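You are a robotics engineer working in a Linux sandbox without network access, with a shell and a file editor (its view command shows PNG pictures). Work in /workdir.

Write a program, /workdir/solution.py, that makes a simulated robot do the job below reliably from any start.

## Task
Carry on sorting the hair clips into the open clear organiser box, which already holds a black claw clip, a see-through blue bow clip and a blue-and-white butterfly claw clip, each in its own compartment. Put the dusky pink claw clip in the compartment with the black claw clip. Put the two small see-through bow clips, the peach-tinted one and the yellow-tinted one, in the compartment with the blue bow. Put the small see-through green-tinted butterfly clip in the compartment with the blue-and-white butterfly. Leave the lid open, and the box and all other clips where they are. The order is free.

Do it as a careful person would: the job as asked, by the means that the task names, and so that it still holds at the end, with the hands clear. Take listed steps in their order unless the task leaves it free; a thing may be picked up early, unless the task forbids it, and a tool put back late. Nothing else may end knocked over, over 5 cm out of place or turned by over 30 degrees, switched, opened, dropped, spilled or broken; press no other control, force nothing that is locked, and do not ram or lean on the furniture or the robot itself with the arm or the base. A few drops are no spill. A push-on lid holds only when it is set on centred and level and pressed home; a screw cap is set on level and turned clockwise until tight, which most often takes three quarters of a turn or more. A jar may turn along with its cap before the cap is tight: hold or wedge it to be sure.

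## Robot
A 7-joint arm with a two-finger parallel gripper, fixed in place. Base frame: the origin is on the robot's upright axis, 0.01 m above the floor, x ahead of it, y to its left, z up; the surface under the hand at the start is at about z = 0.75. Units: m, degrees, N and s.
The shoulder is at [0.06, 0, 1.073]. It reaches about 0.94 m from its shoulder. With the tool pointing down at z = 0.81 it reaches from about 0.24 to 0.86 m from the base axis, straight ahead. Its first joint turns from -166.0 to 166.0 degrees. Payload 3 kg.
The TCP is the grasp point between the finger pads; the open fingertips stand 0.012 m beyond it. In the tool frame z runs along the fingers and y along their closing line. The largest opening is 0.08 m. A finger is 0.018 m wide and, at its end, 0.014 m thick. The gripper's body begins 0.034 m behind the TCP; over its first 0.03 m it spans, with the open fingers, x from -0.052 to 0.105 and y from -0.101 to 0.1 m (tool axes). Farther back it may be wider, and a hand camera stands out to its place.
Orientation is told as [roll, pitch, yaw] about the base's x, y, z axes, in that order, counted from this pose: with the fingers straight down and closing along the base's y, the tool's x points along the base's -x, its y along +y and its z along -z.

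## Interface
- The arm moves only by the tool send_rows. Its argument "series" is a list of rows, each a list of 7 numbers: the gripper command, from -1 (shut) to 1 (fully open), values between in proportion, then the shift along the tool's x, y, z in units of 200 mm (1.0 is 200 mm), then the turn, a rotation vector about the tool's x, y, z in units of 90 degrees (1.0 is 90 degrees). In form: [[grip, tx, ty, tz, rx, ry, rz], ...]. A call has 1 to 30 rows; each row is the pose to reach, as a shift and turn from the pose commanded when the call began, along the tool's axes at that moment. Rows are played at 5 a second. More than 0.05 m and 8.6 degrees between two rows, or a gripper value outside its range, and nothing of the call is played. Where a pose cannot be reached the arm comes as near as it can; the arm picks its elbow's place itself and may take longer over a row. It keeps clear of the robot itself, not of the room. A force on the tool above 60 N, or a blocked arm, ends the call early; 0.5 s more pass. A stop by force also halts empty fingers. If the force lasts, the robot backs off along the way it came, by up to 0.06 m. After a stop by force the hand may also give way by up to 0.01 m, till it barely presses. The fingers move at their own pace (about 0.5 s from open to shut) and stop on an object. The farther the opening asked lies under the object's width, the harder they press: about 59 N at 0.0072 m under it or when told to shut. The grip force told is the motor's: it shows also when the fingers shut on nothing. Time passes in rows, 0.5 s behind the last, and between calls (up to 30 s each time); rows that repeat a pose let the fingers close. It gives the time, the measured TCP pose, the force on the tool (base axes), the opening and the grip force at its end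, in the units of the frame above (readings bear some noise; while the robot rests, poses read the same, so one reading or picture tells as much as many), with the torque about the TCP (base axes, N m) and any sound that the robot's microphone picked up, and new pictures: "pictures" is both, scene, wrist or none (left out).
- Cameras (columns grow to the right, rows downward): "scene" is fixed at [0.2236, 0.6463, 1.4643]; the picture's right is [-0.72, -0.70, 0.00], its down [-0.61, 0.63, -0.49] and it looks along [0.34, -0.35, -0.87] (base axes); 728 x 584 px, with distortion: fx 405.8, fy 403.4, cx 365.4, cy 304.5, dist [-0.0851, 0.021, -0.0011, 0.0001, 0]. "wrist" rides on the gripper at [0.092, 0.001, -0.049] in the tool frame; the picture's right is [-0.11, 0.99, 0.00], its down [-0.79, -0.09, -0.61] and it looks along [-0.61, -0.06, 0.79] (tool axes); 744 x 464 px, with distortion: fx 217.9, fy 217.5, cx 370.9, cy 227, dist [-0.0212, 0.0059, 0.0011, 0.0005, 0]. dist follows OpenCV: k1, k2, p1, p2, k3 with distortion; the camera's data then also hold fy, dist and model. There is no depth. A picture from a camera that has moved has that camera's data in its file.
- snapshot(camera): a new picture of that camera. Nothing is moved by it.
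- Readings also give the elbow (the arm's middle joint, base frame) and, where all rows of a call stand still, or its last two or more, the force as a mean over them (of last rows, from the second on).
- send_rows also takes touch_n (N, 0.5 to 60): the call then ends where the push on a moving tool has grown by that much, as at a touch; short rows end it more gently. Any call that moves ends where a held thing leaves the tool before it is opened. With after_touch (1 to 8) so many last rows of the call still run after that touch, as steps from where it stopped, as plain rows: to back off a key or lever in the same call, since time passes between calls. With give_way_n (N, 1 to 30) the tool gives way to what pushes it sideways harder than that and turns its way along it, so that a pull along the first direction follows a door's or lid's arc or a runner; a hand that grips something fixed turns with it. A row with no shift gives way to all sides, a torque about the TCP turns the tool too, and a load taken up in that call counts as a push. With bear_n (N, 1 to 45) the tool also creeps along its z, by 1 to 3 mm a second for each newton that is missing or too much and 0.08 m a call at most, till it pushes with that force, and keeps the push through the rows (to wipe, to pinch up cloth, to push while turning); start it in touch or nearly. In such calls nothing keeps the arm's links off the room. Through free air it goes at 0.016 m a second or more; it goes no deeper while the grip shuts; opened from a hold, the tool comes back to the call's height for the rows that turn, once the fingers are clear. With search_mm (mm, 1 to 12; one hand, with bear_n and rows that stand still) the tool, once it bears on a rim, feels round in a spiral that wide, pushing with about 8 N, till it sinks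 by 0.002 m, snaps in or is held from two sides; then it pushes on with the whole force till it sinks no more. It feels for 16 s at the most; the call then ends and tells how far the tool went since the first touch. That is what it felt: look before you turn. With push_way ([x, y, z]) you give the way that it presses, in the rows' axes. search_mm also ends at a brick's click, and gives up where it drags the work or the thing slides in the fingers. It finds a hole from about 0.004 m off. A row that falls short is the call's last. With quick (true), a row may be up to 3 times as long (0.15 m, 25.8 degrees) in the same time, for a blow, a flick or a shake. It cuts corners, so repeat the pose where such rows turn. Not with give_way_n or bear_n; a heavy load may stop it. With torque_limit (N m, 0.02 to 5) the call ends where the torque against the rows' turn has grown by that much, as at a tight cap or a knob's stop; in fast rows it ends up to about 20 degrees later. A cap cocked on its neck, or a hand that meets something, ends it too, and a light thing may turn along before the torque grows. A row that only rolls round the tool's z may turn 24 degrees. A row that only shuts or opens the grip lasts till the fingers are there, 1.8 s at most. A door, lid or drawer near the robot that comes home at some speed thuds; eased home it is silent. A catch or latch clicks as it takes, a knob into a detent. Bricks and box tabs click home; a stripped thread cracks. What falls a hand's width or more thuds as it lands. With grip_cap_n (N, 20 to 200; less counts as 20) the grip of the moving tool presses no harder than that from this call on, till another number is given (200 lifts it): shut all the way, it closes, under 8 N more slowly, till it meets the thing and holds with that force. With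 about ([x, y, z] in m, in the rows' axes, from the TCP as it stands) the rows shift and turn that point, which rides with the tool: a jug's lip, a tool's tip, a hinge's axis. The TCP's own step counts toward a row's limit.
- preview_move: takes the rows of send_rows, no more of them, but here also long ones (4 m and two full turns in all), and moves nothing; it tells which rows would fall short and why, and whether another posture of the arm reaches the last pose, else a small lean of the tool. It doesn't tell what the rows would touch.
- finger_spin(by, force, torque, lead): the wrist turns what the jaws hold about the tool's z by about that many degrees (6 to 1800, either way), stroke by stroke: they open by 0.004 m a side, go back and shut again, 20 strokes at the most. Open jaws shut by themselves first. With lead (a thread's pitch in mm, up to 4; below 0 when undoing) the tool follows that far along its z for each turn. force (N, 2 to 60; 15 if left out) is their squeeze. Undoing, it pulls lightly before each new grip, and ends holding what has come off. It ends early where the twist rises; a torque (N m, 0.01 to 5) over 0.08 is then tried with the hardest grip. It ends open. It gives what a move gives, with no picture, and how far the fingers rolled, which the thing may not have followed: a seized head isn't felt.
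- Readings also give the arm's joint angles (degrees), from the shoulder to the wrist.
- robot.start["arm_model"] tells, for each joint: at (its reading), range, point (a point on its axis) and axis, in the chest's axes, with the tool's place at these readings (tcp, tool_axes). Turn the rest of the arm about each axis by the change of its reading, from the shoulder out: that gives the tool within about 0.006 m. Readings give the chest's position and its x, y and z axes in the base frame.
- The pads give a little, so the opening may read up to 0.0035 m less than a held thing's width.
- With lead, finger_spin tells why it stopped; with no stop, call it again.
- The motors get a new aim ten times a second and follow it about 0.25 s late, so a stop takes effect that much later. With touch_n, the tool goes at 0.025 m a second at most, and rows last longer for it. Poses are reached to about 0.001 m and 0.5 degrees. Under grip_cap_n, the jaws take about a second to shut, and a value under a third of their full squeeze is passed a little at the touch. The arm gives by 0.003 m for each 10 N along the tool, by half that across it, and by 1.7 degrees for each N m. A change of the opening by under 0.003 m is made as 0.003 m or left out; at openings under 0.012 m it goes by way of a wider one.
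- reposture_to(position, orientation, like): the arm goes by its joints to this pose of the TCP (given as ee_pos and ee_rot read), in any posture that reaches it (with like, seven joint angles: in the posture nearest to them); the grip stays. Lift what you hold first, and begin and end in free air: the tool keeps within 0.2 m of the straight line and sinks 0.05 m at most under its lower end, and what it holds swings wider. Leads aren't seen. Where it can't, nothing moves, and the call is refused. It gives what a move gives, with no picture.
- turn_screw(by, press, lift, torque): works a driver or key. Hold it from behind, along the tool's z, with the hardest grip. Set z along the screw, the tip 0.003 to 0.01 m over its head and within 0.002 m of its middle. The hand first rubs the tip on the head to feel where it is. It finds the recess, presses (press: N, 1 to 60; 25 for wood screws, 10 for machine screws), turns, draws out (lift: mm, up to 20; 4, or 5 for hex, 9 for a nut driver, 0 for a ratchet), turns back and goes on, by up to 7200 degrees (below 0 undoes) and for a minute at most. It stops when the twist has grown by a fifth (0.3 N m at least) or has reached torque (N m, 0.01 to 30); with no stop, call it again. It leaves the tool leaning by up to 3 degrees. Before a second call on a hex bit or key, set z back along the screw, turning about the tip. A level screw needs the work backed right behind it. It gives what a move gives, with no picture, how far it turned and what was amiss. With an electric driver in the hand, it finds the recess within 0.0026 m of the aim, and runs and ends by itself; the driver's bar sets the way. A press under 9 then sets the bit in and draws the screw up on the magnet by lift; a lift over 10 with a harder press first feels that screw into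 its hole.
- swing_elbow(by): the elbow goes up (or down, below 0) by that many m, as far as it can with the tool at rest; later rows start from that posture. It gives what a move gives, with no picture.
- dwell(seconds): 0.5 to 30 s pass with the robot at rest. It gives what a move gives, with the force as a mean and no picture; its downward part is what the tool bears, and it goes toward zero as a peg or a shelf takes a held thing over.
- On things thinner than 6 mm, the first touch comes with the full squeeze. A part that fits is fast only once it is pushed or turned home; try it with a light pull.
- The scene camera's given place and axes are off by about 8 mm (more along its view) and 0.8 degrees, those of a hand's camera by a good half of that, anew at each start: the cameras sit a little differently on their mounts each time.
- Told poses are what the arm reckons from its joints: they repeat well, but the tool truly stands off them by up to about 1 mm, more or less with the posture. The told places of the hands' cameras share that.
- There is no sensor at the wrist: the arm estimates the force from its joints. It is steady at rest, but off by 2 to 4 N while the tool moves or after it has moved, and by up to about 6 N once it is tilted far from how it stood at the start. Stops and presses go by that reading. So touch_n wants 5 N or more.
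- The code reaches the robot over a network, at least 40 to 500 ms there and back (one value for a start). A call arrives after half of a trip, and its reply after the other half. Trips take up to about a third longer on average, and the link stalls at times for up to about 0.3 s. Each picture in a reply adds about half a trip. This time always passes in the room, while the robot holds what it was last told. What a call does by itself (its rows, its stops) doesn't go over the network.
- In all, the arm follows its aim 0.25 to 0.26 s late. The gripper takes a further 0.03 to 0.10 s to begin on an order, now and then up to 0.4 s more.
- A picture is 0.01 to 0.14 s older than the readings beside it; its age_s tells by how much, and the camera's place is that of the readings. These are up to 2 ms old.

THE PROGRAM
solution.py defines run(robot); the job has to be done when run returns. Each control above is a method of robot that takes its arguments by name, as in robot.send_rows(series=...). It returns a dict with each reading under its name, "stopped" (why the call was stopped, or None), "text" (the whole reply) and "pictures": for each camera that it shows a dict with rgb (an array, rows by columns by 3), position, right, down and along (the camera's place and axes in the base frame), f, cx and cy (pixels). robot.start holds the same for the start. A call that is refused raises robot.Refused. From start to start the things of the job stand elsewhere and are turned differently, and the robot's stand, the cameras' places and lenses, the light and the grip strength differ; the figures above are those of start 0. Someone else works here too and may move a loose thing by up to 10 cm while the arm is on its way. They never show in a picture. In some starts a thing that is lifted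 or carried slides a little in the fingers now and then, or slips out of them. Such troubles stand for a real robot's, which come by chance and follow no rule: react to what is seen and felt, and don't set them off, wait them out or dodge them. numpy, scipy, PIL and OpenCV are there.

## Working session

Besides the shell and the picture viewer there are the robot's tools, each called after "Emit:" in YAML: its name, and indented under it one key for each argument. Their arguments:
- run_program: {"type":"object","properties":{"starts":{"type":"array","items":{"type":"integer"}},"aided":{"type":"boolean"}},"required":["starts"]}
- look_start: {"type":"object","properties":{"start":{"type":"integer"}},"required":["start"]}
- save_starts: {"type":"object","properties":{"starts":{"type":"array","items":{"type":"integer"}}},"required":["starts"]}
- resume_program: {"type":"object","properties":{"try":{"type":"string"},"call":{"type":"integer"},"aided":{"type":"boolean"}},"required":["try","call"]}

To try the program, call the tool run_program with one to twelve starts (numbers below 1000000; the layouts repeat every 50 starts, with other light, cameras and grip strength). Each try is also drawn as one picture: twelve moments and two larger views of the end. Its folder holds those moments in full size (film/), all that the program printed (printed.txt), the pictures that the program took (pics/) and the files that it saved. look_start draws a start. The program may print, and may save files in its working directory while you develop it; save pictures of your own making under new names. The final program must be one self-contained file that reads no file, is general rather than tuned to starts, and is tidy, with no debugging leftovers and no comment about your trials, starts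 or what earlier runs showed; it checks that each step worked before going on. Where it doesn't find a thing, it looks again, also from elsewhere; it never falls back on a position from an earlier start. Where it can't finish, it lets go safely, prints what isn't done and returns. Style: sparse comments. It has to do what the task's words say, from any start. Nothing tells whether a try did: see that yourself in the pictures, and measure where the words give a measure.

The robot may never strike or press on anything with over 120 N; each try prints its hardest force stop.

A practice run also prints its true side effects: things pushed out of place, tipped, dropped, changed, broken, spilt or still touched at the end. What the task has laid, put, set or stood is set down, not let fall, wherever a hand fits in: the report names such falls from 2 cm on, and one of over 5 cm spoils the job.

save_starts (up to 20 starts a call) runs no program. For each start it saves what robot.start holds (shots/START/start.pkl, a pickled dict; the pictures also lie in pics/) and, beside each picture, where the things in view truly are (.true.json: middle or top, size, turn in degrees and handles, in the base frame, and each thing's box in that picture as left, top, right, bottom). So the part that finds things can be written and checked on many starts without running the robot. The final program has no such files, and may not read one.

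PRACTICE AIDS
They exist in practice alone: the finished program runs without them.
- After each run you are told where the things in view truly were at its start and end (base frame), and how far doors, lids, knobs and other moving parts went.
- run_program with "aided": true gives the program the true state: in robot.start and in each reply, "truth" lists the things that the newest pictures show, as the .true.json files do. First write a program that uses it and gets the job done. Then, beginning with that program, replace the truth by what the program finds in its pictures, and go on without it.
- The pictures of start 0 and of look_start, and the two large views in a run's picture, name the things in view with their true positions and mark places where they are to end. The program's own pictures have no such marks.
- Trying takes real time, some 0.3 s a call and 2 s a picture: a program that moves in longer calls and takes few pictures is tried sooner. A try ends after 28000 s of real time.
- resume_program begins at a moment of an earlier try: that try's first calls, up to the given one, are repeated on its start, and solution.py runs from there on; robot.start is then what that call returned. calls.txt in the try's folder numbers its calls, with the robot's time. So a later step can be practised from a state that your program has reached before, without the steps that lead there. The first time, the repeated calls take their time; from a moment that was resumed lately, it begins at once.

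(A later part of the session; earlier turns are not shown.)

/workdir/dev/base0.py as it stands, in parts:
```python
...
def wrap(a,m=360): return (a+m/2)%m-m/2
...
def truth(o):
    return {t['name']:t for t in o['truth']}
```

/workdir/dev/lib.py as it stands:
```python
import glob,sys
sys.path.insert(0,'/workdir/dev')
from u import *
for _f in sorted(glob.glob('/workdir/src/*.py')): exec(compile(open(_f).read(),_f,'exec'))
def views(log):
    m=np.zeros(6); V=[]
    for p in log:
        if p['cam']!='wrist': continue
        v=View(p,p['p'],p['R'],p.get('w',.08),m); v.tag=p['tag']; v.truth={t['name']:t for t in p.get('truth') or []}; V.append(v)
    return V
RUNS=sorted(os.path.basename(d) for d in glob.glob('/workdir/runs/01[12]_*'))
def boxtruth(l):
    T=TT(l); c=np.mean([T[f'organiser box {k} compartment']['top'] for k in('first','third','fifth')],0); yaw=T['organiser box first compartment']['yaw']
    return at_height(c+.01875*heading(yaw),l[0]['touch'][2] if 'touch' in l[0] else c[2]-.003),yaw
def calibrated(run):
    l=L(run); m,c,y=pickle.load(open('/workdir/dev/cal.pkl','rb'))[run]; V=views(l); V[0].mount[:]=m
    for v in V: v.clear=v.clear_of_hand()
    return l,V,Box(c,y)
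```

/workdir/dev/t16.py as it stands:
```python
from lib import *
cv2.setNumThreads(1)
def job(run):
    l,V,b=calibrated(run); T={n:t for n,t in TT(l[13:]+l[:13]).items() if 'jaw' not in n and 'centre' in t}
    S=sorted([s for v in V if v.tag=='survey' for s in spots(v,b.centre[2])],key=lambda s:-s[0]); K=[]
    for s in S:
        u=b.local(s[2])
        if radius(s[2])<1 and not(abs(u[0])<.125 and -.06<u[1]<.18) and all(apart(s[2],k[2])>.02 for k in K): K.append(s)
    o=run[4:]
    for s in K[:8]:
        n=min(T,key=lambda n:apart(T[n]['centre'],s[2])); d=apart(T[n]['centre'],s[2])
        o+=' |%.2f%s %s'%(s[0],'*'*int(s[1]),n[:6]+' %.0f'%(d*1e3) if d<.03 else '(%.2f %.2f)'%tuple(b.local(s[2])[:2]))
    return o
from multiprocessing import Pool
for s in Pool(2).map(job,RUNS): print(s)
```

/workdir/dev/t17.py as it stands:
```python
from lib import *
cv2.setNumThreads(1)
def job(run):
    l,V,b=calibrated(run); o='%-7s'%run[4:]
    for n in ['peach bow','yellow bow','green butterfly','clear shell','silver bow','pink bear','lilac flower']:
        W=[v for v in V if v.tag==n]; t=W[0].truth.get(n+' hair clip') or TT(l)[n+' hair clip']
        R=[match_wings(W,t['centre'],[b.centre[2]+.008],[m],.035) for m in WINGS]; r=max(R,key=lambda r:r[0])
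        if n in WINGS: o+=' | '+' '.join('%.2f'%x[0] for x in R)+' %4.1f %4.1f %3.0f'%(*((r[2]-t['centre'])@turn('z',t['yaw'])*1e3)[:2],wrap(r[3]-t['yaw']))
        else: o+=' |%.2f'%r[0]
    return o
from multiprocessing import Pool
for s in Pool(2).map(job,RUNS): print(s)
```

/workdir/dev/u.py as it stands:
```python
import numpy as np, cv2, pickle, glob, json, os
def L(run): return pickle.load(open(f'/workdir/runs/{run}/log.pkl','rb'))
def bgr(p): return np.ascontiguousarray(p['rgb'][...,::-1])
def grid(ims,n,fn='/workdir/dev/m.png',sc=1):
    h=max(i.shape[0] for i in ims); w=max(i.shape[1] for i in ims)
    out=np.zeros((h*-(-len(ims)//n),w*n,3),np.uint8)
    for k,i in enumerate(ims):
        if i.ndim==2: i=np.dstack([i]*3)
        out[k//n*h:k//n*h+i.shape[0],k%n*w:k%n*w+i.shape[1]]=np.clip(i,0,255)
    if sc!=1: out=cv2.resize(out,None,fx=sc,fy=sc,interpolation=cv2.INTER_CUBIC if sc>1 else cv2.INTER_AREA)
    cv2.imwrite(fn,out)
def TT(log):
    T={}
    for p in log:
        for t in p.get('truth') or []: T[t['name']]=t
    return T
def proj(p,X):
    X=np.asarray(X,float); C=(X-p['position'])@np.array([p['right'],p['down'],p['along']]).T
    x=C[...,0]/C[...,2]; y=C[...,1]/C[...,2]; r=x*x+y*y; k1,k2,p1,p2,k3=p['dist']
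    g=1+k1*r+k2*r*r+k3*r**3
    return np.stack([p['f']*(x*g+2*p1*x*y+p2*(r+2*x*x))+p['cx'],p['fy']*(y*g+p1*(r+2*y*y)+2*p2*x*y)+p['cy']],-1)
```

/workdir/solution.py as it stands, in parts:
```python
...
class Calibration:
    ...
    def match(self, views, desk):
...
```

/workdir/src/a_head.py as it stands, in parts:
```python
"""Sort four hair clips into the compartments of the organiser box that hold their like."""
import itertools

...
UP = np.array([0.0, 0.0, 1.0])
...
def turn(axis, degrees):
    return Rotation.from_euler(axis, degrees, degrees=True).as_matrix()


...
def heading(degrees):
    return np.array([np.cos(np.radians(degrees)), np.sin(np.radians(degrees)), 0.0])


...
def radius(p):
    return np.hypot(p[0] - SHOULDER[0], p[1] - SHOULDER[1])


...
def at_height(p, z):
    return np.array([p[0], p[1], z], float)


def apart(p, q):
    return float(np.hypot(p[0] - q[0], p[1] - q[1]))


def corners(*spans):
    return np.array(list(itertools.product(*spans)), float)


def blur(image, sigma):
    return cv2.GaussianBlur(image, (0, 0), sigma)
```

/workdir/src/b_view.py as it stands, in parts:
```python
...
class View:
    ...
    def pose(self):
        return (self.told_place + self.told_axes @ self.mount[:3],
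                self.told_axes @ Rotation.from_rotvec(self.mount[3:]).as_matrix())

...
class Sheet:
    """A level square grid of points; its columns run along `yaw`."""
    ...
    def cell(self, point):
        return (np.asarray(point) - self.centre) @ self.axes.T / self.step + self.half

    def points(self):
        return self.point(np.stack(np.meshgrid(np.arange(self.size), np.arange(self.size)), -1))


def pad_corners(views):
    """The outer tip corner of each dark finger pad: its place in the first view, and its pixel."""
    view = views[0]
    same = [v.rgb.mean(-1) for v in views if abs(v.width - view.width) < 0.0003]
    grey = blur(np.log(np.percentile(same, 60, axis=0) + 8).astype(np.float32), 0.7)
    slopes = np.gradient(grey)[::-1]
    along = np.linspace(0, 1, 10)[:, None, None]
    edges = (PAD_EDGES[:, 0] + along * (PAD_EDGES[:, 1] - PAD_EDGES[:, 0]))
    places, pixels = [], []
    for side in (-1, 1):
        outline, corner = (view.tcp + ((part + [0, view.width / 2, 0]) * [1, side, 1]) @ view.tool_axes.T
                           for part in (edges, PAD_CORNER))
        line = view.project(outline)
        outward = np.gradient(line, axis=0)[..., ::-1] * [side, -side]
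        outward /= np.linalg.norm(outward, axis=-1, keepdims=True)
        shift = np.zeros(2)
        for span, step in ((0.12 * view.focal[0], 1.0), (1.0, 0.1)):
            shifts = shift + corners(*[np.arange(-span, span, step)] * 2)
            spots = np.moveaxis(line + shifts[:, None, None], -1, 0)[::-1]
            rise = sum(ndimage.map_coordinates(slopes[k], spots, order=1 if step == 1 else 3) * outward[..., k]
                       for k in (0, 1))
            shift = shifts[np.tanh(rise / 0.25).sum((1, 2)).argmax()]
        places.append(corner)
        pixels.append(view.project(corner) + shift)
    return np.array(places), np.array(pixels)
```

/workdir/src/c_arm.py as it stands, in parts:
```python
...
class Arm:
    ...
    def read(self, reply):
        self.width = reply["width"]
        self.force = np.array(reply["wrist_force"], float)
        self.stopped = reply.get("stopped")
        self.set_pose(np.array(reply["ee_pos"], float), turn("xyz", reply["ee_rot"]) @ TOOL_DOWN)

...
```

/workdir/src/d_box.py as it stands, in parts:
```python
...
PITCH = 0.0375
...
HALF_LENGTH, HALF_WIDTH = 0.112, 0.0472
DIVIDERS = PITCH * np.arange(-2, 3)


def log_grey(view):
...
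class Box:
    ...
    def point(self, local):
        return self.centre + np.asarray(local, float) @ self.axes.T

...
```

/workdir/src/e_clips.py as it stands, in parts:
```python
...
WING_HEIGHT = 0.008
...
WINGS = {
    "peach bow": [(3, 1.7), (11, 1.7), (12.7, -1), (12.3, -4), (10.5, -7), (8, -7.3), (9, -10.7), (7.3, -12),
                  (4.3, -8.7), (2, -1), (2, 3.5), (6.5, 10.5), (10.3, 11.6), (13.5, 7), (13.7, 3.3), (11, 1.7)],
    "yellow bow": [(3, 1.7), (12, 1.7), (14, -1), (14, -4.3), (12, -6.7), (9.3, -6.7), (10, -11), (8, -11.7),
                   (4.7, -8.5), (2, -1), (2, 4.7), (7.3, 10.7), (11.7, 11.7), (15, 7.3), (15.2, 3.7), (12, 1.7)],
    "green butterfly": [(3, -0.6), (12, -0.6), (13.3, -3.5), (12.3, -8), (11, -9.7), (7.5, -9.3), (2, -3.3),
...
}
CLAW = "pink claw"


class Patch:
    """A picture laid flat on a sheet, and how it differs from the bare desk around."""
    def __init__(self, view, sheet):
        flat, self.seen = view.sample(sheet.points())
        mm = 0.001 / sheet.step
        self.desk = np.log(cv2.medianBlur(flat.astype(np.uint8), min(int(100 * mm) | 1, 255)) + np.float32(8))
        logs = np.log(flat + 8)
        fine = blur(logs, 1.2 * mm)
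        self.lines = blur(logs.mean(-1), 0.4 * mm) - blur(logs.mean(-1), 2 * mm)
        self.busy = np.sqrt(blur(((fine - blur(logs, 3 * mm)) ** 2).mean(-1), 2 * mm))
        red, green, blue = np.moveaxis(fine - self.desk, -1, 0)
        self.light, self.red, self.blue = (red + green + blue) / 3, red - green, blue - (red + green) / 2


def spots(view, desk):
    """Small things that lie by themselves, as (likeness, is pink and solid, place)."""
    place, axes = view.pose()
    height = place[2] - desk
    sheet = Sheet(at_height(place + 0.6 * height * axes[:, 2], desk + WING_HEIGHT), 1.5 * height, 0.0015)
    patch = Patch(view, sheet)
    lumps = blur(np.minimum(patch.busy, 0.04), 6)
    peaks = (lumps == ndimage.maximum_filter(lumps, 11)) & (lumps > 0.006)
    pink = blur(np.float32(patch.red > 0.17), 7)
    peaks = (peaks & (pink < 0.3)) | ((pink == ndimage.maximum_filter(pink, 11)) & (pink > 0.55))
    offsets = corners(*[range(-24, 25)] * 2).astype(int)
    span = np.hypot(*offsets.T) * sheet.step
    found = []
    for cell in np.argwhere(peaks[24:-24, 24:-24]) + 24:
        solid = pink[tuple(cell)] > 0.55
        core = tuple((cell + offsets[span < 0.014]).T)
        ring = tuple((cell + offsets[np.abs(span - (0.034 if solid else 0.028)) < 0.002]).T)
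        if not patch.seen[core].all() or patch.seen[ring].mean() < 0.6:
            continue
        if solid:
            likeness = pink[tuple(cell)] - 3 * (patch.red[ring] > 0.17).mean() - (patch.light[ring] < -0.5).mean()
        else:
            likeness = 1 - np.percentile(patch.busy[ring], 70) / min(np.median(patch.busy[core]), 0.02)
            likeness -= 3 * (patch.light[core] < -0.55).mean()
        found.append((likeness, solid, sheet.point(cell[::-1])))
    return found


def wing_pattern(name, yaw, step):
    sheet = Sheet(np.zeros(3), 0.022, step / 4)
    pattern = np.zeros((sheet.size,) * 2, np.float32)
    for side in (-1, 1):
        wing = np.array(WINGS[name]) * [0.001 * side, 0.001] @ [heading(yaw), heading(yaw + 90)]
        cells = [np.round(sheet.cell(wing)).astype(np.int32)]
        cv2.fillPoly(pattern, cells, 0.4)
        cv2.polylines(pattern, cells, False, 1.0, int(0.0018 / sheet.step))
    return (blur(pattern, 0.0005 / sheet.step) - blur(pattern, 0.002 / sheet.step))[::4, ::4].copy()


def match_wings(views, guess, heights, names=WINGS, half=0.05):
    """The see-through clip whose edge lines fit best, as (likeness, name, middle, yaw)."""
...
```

```bash
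cd /workdir/dev && cat > t19.py <<'EOF'
from lib import *
cv2.setNumThreads(1)
np.set_printoptions(precision=1,suppress=True,linewidth=190)
def sil(v,sh):
    p=Patch(v,sh); m=ndimage.binary_opening((p.red>.14),iterations=2); m=m|(ndimage.binary_dilation(m,iterations=10)&(p.light>.45))
    lab,n=ndimage.label(m); k=np.bincount(lab.ravel())[1:].argmax()+1
    return ndimage.binary_fill_holes(lab==k),p
ims=[];H=0
for run in RUNS:
    l,V,b=calibrated(run); W=[v for v in V if v.tag==CLAW]; t=W[0].truth[CLAW+' hair clip']; z=b.centre[2]
    sh=Sheet(at_height(t['centre'],z+.014),.06,.0005,t['yaw']); S=[sil(v,sh) for v in W]
    g=Sheet(at_height(t['centre'],z),.03,.0005,t['yaw']); P=g.points()[None]+np.arange(0,.04,.001)[:,None,None,None]*UP; hull=True
    for v,(m,p) in zip(W,S):
        c=v.pose()[0]; Q=c+(P-c)*((sh.centre[2]-c[2])/(P[...,2:]-c[2])); ij=np.clip(np.round(sh.cell(Q)).astype(int),0,sh.size-1); hull=hull&m[ij[...,1],ij[...,0]]
    H=H+hull*1; F=hull.sum(0); pts=np.argwhere(F>5)[:,::-1]*.5-30
    r=cv2.minAreaRect(pts.astype(np.float32)); o=[]
    for m,p in S:
        gy,gx=np.gradient(blur(p.lines,1)); e=(gx+1j*gy)[ndimage.binary_erosion(m,iterations=4)]; w=np.tanh(abs(e)/.03); e=e/abs(e)
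        o.append([np.mean(w*e**2),np.mean(w*e**4)])
    o=np.array(o); s=o.mean(0)
    print(run,pts.min(0),pts.max(0),pts.mean(0),'rect %.0f'%wrap(r[2],90),np.degrees(np.angle(-o[:,0]))/2,'2: %.0f %.2f 4: %.0f %.2f'%(np.degrees(np.angle(-s[0]))/2,abs(s[0]),np.degrees(np.angle(s[1]))/4,abs(s[1])))
    ims.append(cv2.resize(F.astype(np.float32)*6,None,fx=2,fy=2))
ims+=[cv2.resize(H[k].astype(np.float32)*18,None,fx=2,fy=2) for k in (3,8,13,18,23,28)]+[cv2.resize(H.max(2)[::-1].astype(np.float32)*18,None,fx=2,fy=4)]
grid(ims,7)
EOF
python3 t19.py
```

```text
011_start13 [-18.5 -16.5] [19. 18.] [0.2 0.5] rect -5 [ 0.7 34.4 12.5] 2: 14 0.22 4: 9 0.19
011_start19 [-18.5 -16.5] [18.5 17.5] [0.2 0.1] rect 0 [-2.  41.2 10.5] 2: 16 0.19 4: 10 0.15
012_start0 [-19. -17.] [18. 18.] [-0.5  0.2] rect 0 [-1.4 38.9 12.6] 2: 17 0.18 4: 10 0.17
012_start12 [-20.  -16.5] [18.  18.5] [-0.9  0.8] rect 11 [-5.8 29.7 10.8] 2: 14 0.22 4: 10 0.21
012_start14 [-19.5 -15.5] [18.  18.5] [-0.8  1.5] rect -8 [-0.8 45.  10.6] 2: 16 0.16 4: 9 0.12
012_start15 [-19. -17.] [19.  17.5] [-0.1  0.2] rect -18 [-4.3 41.1  8. ] 2: 14 0.17 4: 9 0.12
012_start18 [-17.5 -15.5] [19.5 18.5] [0.7 1.4] rect 12 [ 4.4 27.5 12.6] 2: 18 0.22 4: 12 0.20
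012_start21 [-19.  -17.5] [18.5 18.5] [-0.3  0.2] rect 12 [-18.9  32.1   9.1] 2: 12 0.18 4: 10 0.16
012_start22 [-17.  -17.5] [20.5 17. ] [ 1.8 -0.6] rect 0 [-1.8 37.3 10.1] 2: 16 0.18 4: 9 0.14
012_start25 [-19.5 -16.5] [17.5 17.5] [-1.   0.5] rect 0 [ 0.4 38.6 11.6] 2: 18 0.20 4: 11 0.17
012_start26 [-18.5 -16. ] [19.5 19.5] [0.1 1.5] rect 8 [-55.2  22.3  10.9] 2: 17 0.20 4: 11 0.16
012_start28 [-18.5 -18. ] [19.5 17.5] [ 0.3 -0.2] rect 12 [-11.5  24.7   9.4] 2: 14 0.21 4: 12 0.17
012_start4 [-19.5 -16. ] [18.  18.5] [-0.6  1. ] rect -7 [ 3.1 39.  11.3] 2: 15 0.21 4: 10 0.17
012_start7 [-19.5 -17. ] [17.5 17.5] [-1.   0.4] rect 13 [-5.1 36.2 12.4] 2: 18 0.17 4: 10 0.14
```

View /workdir/dev/m.png

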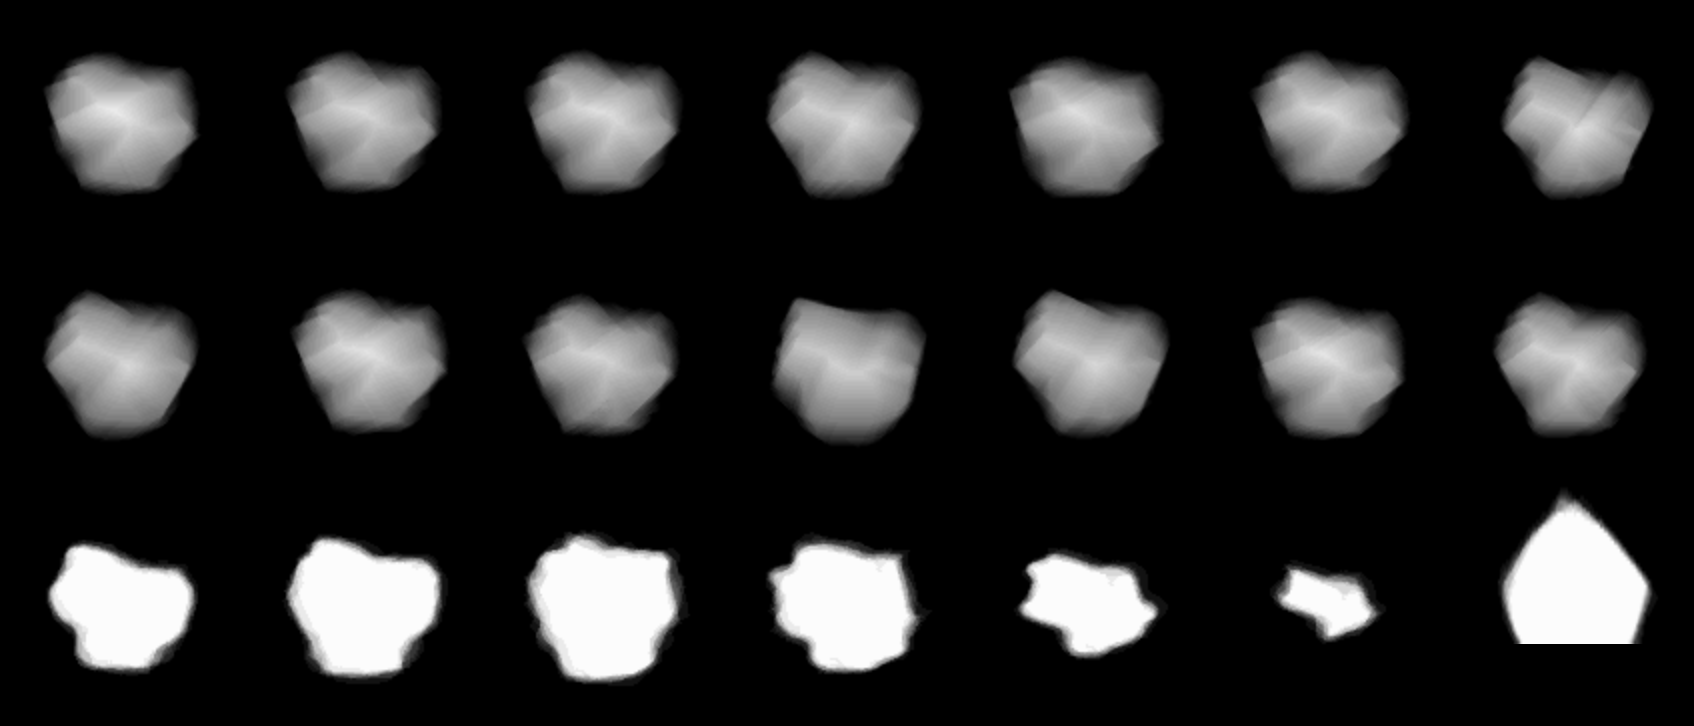

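```bash
cd /workdir && python3 - <<'EOF'
s=open('src/e_clips.py').read()
i=s.index('def spots')
s=s[:i]+'''def spots(view, desk):
    """Small things that lie by themselves, as (likeness, is pink and solid, place)."""
    place, axes = view.pose()
    height = place[2] - desk
    sheet = Sheet(at_height(place + 0.6 * height * axes[:, 2], desk + WING_HEIGHT), 1.5 * height, 0.0015)
    patch = Patch(view, sheet)
    lumps = blur(np.minimum(patch.busy, 0.04), 6)
    peaks = (lumps == ndimage.maximum_filter(lumps, 11)) & (lumps > 0.006)
    pink = blur(np.float32(patch.red > PINK), 7)
    peaks = (peaks & (pink < 0.3)) | ((pink == ndimage.maximum_filter(pink, 11)) & (pink > 0.6))
    peaks &= np.ptp(patch.desk - np.median(patch.desk[patch.seen], axis=0), axis=-1) < 0.2
    slope = slopes(patch.light)
    offsets = corners(*[range(-24, 25)] * 2).astype(int)
    span = np.hypot(*offsets.T) * sheet.step
    found = []
    for cell in np.argwhere(peaks[24:-24, 24:-24]) + 24:
        solid = pink[tuple(cell)] > 0.6
        core = tuple((cell + offsets[span < 0.014]).T)
        ring = tuple((cell + offsets[np.abs(span - (0.034 if solid else 0.028)) < 0.002]).T)
        if not patch.seen[core].all() or patch.seen[ring].mean() < 0.6:
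            continue
        if solid:
            likeness = pink[tuple(cell)] - 3 * (patch.red[ring] > PINK).mean() - (patch.light[ring] < -0.5).mean()
        else:
            straight = abs((slope[core] ** 2).sum()) / (np.abs(slope[core]) ** 2).sum()
            likeness = 1 - np.percentile(patch.busy[ring], 60) / min(np.percentile(patch.busy[core], 40), 0.02)
            likeness -= 3 * (patch.light[core] < -0.55).mean() + 3 * max(straight - 0.6, 0)
        found.append((likeness, solid, sheet.point(cell[::-1])))
    return found


@functools.lru_cache(maxsize=None)
def wing_pattern(name, yaw):
    sheet = Sheet(np.zeros(3), 36 * FINE, FINE / 4)
    pattern = np.zeros((sheet.size,) * 2, np.float32)
    for side in (-1, 1):
        wing = np.array(WINGS[name]) * [0.001 * side, 0.001] @ [heading(yaw), heading(yaw + 90)]
        cells = [np.round(sheet.cell(wing)).astype(np.int32)]
        cv2.fillPoly(pattern, cells, 0.4)
        cv2.polylines(pattern, cells, False, 1.0, int(0.0018 / sheet.step))
    return (blur(pattern, 0.0005 / sheet.step) - blur(pattern, 0.0015 / sheet.step))[::4, ::4].copy()


def tint_misfit(views, clip):
    """How far the bar under the wings is from this clip's tint, and from being pale."""
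    patches = [Patch(view, Sheet(clip.middle, 0.04, 0.001, clip.yaw)) for view in views]
    red = np.mean([patch.red[38:43, 30:51] for patch in patches])
    dark = np.mean([patch.light[28:53, 24:57] < -0.6 for patch in patches])
    return 2.5 * max(abs(red - BAR_RED[clip.name]) - 0.015, 0) + max(dark - 0.04, 0)


def match_wings(views, guess, desk, names):
    """The upright see-through clip whose edge lines and tint fit best, and how well."""
    sheet = Sheet(at_height(guess, desk + WING_HEIGHT), 0.048, FINE)
    patches = [Patch(view, sheet) for view in views]
    lines = sum(np.tanh(patch.lines / 0.04) * patch.seen for patch in patches)
    matches = []
    for name in names:
        fits = {yaw: cv2.minMaxLoc(cv2.matchTemplate(lines, wing_pattern(name, yaw), cv2.TM_CCORR_NORMED))
                for yaw in range(0, 360, 5)}
        yaw = max(fits, key=lambda yaw: fits[yaw][1])
        clip = Clip(name, at_height(sheet.point(np.add(fits[yaw][3], 36)), desk + 0.003), yaw)
        matches.append((clip, fits[yaw][1] - tint_misfit(views, clip)))
    return max(matches, key=lambda match: match[1])


def nearest_piece(mask, least):
    """The piece of the mask, of at least that many cells, that lies nearest to its middle."""
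    labels, count = ndimage.label(mask)
    pieces = [labels == k for k in 1 + np.flatnonzero(np.bincount(labels.ravel())[1:] >= least)]
    piece = min(pieces, key=lambda p: np.linalg.norm(np.argwhere(p).mean(0) - len(p) / 2), default=mask & False)
    return ndimage.binary_fill_holes(piece)


def carve(views, sheet, masks, heights):
    """For each cell of the sheet: at how many of these heights it falls inside every view's mask."""
    depth = 0
    for z in heights:
        inside = True
        for view, mask in zip(views, masks):
            place = view.pose()[0]
            zoom = cv2.getRotationMatrix2D(tuple(sheet.cell(place)), 0, (place[2] - z) / (place[2] - sheet.centre[2]))
            inside = inside & (cv2.warpAffine(np.float32(mask), zoom, mask.shape) > 0.5)
        depth = depth + inside
    return depth


def measure_claw(views, guess, desk):
    """The pink claw clip near the guess, or None. Its ribs run 10 degrees off its hinge."""
    sheet = Sheet(at_height(guess, desk + 0.014), 0.075, FINE)
    masks, ribs = [], []
    for view in views:
        patch = Patch(view, sheet)
        pink = ndimage.binary_opening(patch.red > PINK, iterations=2)
        glint = ndimage.binary_dilation(pink, iterations=8) & (patch.light > 0.45)
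        masks.append(nearest_piece(pink | glint, 0.0006 / FINE ** 2))
        ribs.append(slopes(blur(patch.lines, 1))[ndimage.binary_erosion(masks[-1], iterations=4)])
    outline = np.argwhere(carve(views, sheet, masks, desk + np.arange(0.002, 0.03, 0.002)) >= 3)[:, ::-1]
    if len(outline) < 0.0005 / FINE ** 2:
        return None
    ribs = np.concatenate(ribs)
    rough, exact = (np.angle((np.tanh(np.abs(ribs) / 0.03) * np.exp(1j * n * np.angle(ribs))).sum(), True) / n
                    for n in (2, 4))
    yaw = rough + wrap(exact - rough, 90) + 90 - 10
    local = sheet.point(outline) @ turn("z", yaw)
    size = np.ptp(local, axis=0)[:2]
    if size.min() < 0.025 or size.max() > 0.048:
        return None
    return Clip(CLAW, turn("z", yaw) @ (local.min(0) + local.max(0)) / 2, yaw)


def read_homes(views, box):
    """For each clip: its compartment's middle along the box, and the end (in v) that is still free."""
    def in_all_views(height, value):
        patches = [Patch(view, Sheet(box.point([0, 0, height]), 0.15, 0.0015, box.yaw)) for view in views]
        least = np.min([np.where(patch.seen, value(patch), 1.0) for patch in patches], axis=0)
        least = blur(np.float32(np.maximum(least, 0)), 3)[72:129]
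        return np.array([least[:, k - 5:k + 6].max(1) for k in np.round(100 + MIDDLES / 0.0015).astype(int)])

    homes, free = {}, list(range(len(MIDDLES)))
    for names, height, value, least in (([CLAW], 0.014, lambda p: -p.light, 0.2),
                                        (["green butterfly"], 0.033, lambda p: p.blue - p.red, 0.05),
                                        (["peach bow", "yellow bow"], 0.01, lambda p: p.blue - p.red, 0.015)):
        strength = in_all_views(height, value)
        k = max(free, key=lambda k: strength[k].max())
        trace("homes", names[0], np.round(strength.max(1), 3), strength[k].argmax() * 1.5 - 42)
        if strength[k].max() < least:
            return None
        free.remove(k)
        homes.update({name: (MIDDLES[k], -1 if strength[k].argmax() > 24 else 1) for name in names})
    return homes

'''
s=s.replace('''CLAW = "pink claw"
''','''BAR_RED = {"peach bow": 0.085, "yellow bow": 0.033, "green butterfly": -0.027}
CLAW = "pink claw"
PINK = 0.15
FINE = 0.0006

Clip = collections.namedtuple("Clip", "name middle yaw")
''').replace("blur(logs.mean(-1), 2 * mm)","blur(logs.mean(-1), 1.5 * mm)")
open('src/e_clips.py','w').write(s)
s=open('src/a_head.py').read()
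s=s.replace("import itertools","import collections\nimport functools\nimport itertools")
s=s.rstrip()+'''


def slopes(image):
    down, right = np.gradient(image)
    return right + 1j * down

'''
open('src/a_head.py','w').write(s)
s=open('src/d_box.py').read()
s=s.replace("DIVIDERS = PITCH * np.arange(-2, 3)\n","DIVIDERS = PITCH * np.arange(-2, 3)\nMIDDLES = PITCH * np.arange(-2.5, 3)\n")
open('src/d_box.py','w').write(s+'\n')
s=open('src/b_view.py').read()
s=s.replace("slopes = np.gradient(grey)[::-1]","rises = np.gradient(grey)[::-1]").replace("slopes[k]","rises[k]")
open('src/b_view.py','w').write(s)
s=open('dev/t17.py').read()
s=s.replace("R=[match_wings(W,t['centre'],[b.centre[2]+.008],[m],.035) for m in WINGS]; r=max(R,key=lambda r:r[0])","R=[match_wings(W,t['centre'],b.centre[2],[m]) for m in WINGS]; R=[(q,*c) for c,q in R]; r=max(R,key=lambda r:r[0])")
s=s.replace("    return o\n","""    W=[v for v in V if v.tag==CLAW]; t=W[0].truth[CLAW+' hair clip']
    for w in (W,W[::2]):
        c=measure_claw(w,t['centre'],b.centre[2]); o+=' | None' if c is None else ' | %.1f %.1f %.0f'%(*((c.middle-t['centre'])@turn('z',t['yaw'])*1e3)[:2],wrap(c.yaw-t['yaw'],180))
    return o
""")
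open('dev/t17.py','w').write(s)
s=open('dev/t16.py').read()
s=s.replace("radius(s[2])<1 ","radius(s[2])<.95 and apart(s[2],b.centre)<.58 ").replace("K[:8]","K[:7]")
open('dev/t16.py','w').write(s)
EOF
echo "trace=print" >> dev/lib.py; cd dev; python3 t16.py; time python3 t17.py; python3 -c "
from lib import *
import lib
for run in RUNS:
    l,V,b=calibrated(run); o=[]; lib.trace=lambda *a:o.append('%s %s'%((a[2]*100).astype(int),a[3])); h=read_homes(V[4:8],b); print(run[4:],*o,h is not None)
"
```

```text
start13 |0.84* pink c 6 |0.81 peach  4 |0.80 green  11 |0.71 yellow 6 |0.63* pink f 1 |0.28 (-0.23 -0.53) |0.12 (-0.13 0.12)
start19 |0.80* pink c 4 |0.80 green  8 |0.79 peach  3 |0.78 yellow 2 |0.64 (0.10 -0.52) |0.61 (-0.07 -0.55) |0.61* pink f 5
start0 |0.86 green  7 |0.84 peach  8 |0.81* pink c 4 |0.78 yellow 13 |0.61* pink f 1 |0.54 (-0.11 -0.52) |0.41 (-0.05 -0.52)
start12 |0.84* pink c 8 |0.79 peach  2 |0.79 green  8 |0.74 yellow 1 |0.63 clear  15 |0.47* pink f 1 |0.33 (-0.16 -0.03)
start14 |0.82* pink c 4 |0.76 green  8 |0.73 (-0.53 -0.17) |0.70 peach  9 |0.68 yellow 10 |0.64* pink f 3 |0.49 (-0.08 -0.56)
start15 |0.83* pink c 4 |0.64 green  11 |0.61 peach  8 |0.59* pink f 3 |0.52 yellow 6 |0.28 (-0.09 -0.54) |0.25 (-0.04 -0.54)
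start18 |0.78* pink c 8 |0.72 (-0.57 -0.01) |0.70 green  7 |0.69 peach  1 |0.64 yellow 5 |0.37 white  22 |0.30 froste 7
start21 |0.82* pink c 4 |0.73 yellow 5 |0.71 peach  6 |0.70 green  1 |0.63 (-0.56 -0.01) |0.63 (-0.21 -0.52) |0.55* pink f 2
start22 |0.85* pink c 6 |0.70 yellow 10 |0.67 peach  9 |0.66 (-0.53 -0.19) |0.65 green  1 |0.58* pink f 1 |0.49 (-0.02 -0.55)
start25 |0.85 peach  5 |0.84 green  11 |0.77* pink c 9 |0.73 (-0.07 -0.53) |0.57* pink f 4 |0.54 yellow 7 |0.45 (-0.07 -0.57)
start26 |0.84* pink c 5 |0.70 green  5 |0.68 peach  6 |0.63 yellow 2 |0.57 (-0.14 0.12) |0.55 (-0.08 -0.08) |0.52* pink f 4
start28 |0.84* pink c 6 |0.76 (-0.54 -0.21) |0.76 peach  6 |0.73 green  11 |0.62 yellow 5 |0.59* pink f 2 |0.53 (-0.12 -0.07)
start4 |0.83* pink c 7 |0.81 peach  11 |0.77 yellow 4 |0.74 green  1 |0.62 (-0.37 -0.44) |0.60* pink f 3 |0.56 (-0.24 -0.48)
start7 |0.81* pink c 5 |0.64 (-0.53 0.09) |0.62 peach  5 |0.60 yellow 0 |0.59 green  2 |0.44 clear  14 |0.33 froste 15
start13 | 0.43 0.19 0.09  0.0  0.0  -2 | 0.25 0.55 0.22  0.7 -1.0   0 | 0.09 0.24 0.47 -0.3 -0.5  -1 |0.12 |-0.03 |0.13 |0.08 | 0.3 0.7 -2 | 0.4 0.8 -1
start19 | 0.30 0.13 0.11 -0.0  0.6   1 | 0.22 0.48 0.29 -0.2  0.6  -2 | 0.08 0.30 0.37  1.3  0.1   3 |0.13 |0.00 |0.16 |0.18 | 0.2 -0.0 -2 | 0.5 0.0 -1
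start0  | 0.39 0.16 0.00  0.4  0.7   3 | 0.24 0.51 0.25  0.5  0.4   2 | 0.07 0.22 0.40  0.0  0.0  -4 |0.18 |0.04 |0.19 |0.08 | -0.4 0.4 -2 | -0.2 0.3 -0
start12 | 0.44 0.29 0.19 -0.4  0.8   1 | 0.24 0.53 0.25 -0.1  0.6   2 | 0.03 0.23 0.35  6.7 -2.7  -2 |0.10 |0.02 |0.12 |0.14 | -0.7 0.7 -2 | -0.9 0.4 -2
start14 | 0.48 0.32 0.22 -0.6  0.0   0 | 0.30 0.59 0.24 -0.4  0.4  -1 | -0.02 0.12 0.41  1.0  0.7   2 |0.18 |0.07 |0.18 |0.18 | -0.5 1.5 -4 | -0.5 1.6 -1
start15 | 0.46 0.24 0.16  0.4  0.4  -1 | 0.24 0.57 0.28  0.0  0.0   3 | 0.06 0.16 0.39  0.6 -0.1  -2 |0.14 |0.12 |0.19 |0.20 | 0.2 0.2 -3 | 0.3 0.2 -1
start18 | 0.57 0.34 0.22  0.3 -0.5   1 | 0.26 0.63 0.34  0.5  0.3   1 | 0.07 0.31 0.56  0.5 -0.3   1 |0.11 |0.08 |0.12 |0.14 | 0.9 2.0 3 | 0.6 1.2 3
start21 | 0.44 0.28 0.11 -0.8  0.1   0 | 0.25 0.57 0.26 -0.2 -0.6  -1 | 0.03 0.22 0.47  0.4 -0.8   2 |0.10 |0.08 |0.13 |0.07 | -0.2 0.5 0 | -0.3 0.1 0
start22 | 0.44 0.27 0.10  1.2  0.6   3 | 0.28 0.59 0.21 -0.1 -1.3  -2 | 0.06 0.18 0.37  1.3 -0.3 179 |0.13 |0.09 |0.12 |0.20 | 1.7 -0.2 0 | 1.8 -0.1 2
start25 | 0.45 0.37 0.25 -0.6 -0.1   0 | 0.20 0.55 0.29 -0.8 -0.2  -1 | 0.00 0.23 0.39  0.7  0.4  -2 |0.23 |0.05 |0.14 |0.12 | -0.8 0.7 -0 | -0.6 0.7 1
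start26 | 0.49 0.24 0.04  0.0  0.0   0 | 0.20 0.55 0.25 -0.3  0.5  -1 | 0.03 0.12 0.47 -0.5  0.3   1 |0.12 |0.01 |0.18 |0.17 | 0.5 1.7 -0 | 0.4 0.6 -1
start28 | 0.52 0.15 0.07  0.5  1.3  -2 | 0.26 0.68 0.29 -0.6 -0.6   1 | 0.09 0.33 0.47 -0.6  0.2  -2 |0.19 |0.04 |0.02 |0.18 | 0.5 0.1 0 | 0.2 -0.7 0
start4  | 0.42 0.14 0.02 -0.6 -0.6  -1 | 0.32 0.56 0.25  0.0  0.0  -1 | 0.08 0.21 0.57 -0.5  0.7   0 |0.18 |-0.00 |0.20 |0.18 | -0.6 1.2 -2 | -0.4 1.3 -1
start7  | 0.46 0.19 0.06 -0.3  0.8   2 | 0.18 0.58 0.34 -0.6 -0.2   0 | 0.04 0.23 0.41  0.5  0.2  -1 |0.19 |0.03 |0.17 |0.17 | -0.9 0.5 -1 | -1.1 0.4 -1
start13 [64  1 14  7 13  3] 21.0 [ 0  0  2  0 31  0] 13.5 [1 0 6 0 3 1] 19.5 True
start19 [71  0 14  3 23  0] 21.0 [ 0  0  0  0 28  0] 13.5 [1 0 5 0 1 0] 19.5 True
start0 [60  0 10  4  9  0] 19.5 [ 0  0  1  0 29  0] 13.5 [0 0 5 0 0 0] 19.5 True
start12 [54  1 11  6  4  0] 21.0 [ 0  0  1  0 30  0] 13.5 [1 0 5 0 3 0] 19.5 True
start14 [48  0 11  5  7  1] 21.0 [ 1  0  1  0 29  0] 13.5 [1 0 6 0 1 0] 19.5 True
start15 [53  1 10  7  5  1] 21.0 [ 0  0  1  0 28  1] 13.5 [0 0 4 0 0 0] 19.5 True
start18 [48  4 10  6  7  2] 19.5 [ 0  0  0  0 25  0] 13.5 [1 0 4 0 1 0] 19.5 True
start21 [59  1  8  5  9  2] 21.0 [ 0  0  1  0 28  0] 12.0 [0 0 4 0 1 0] 19.5 True
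start22 [48  1 12 10  7  1] 16.5 [ 1  0  1  0 28  0] 13.5 [2 0 4 0 2 0] 19.5 True
start25 [66  0 12  6  8  0] 22.5 [ 0  0  1  0 28  0] 13.5 [1 0 7 0 2 0] 19.5 True
start26 [71  1 10  1 11  1] 22.5 [ 0  0  1  0 36  1] 13.5 [0 0 6 0 1 0] 19.5 True
start28 [37  0  6  2  3  2] 15.0 [ 0  0  1  0 29  0] 13.5 [0 0 4 0 0 0] 18.0 True
start4 [61  1 11  5 14  3] 19.5 [ 0  0  2  0 29  1] 13.5 [1 0 6 0 1 0] 19.5 True
start7 [59  1 11  7 13  1] 21.0 [ 1  0  1  0 27  0] 13.5 [1 0 4 0 1 0] 19.5 True
real	0m7.540s
user	0m12.968s
sys	0m0.295s
```

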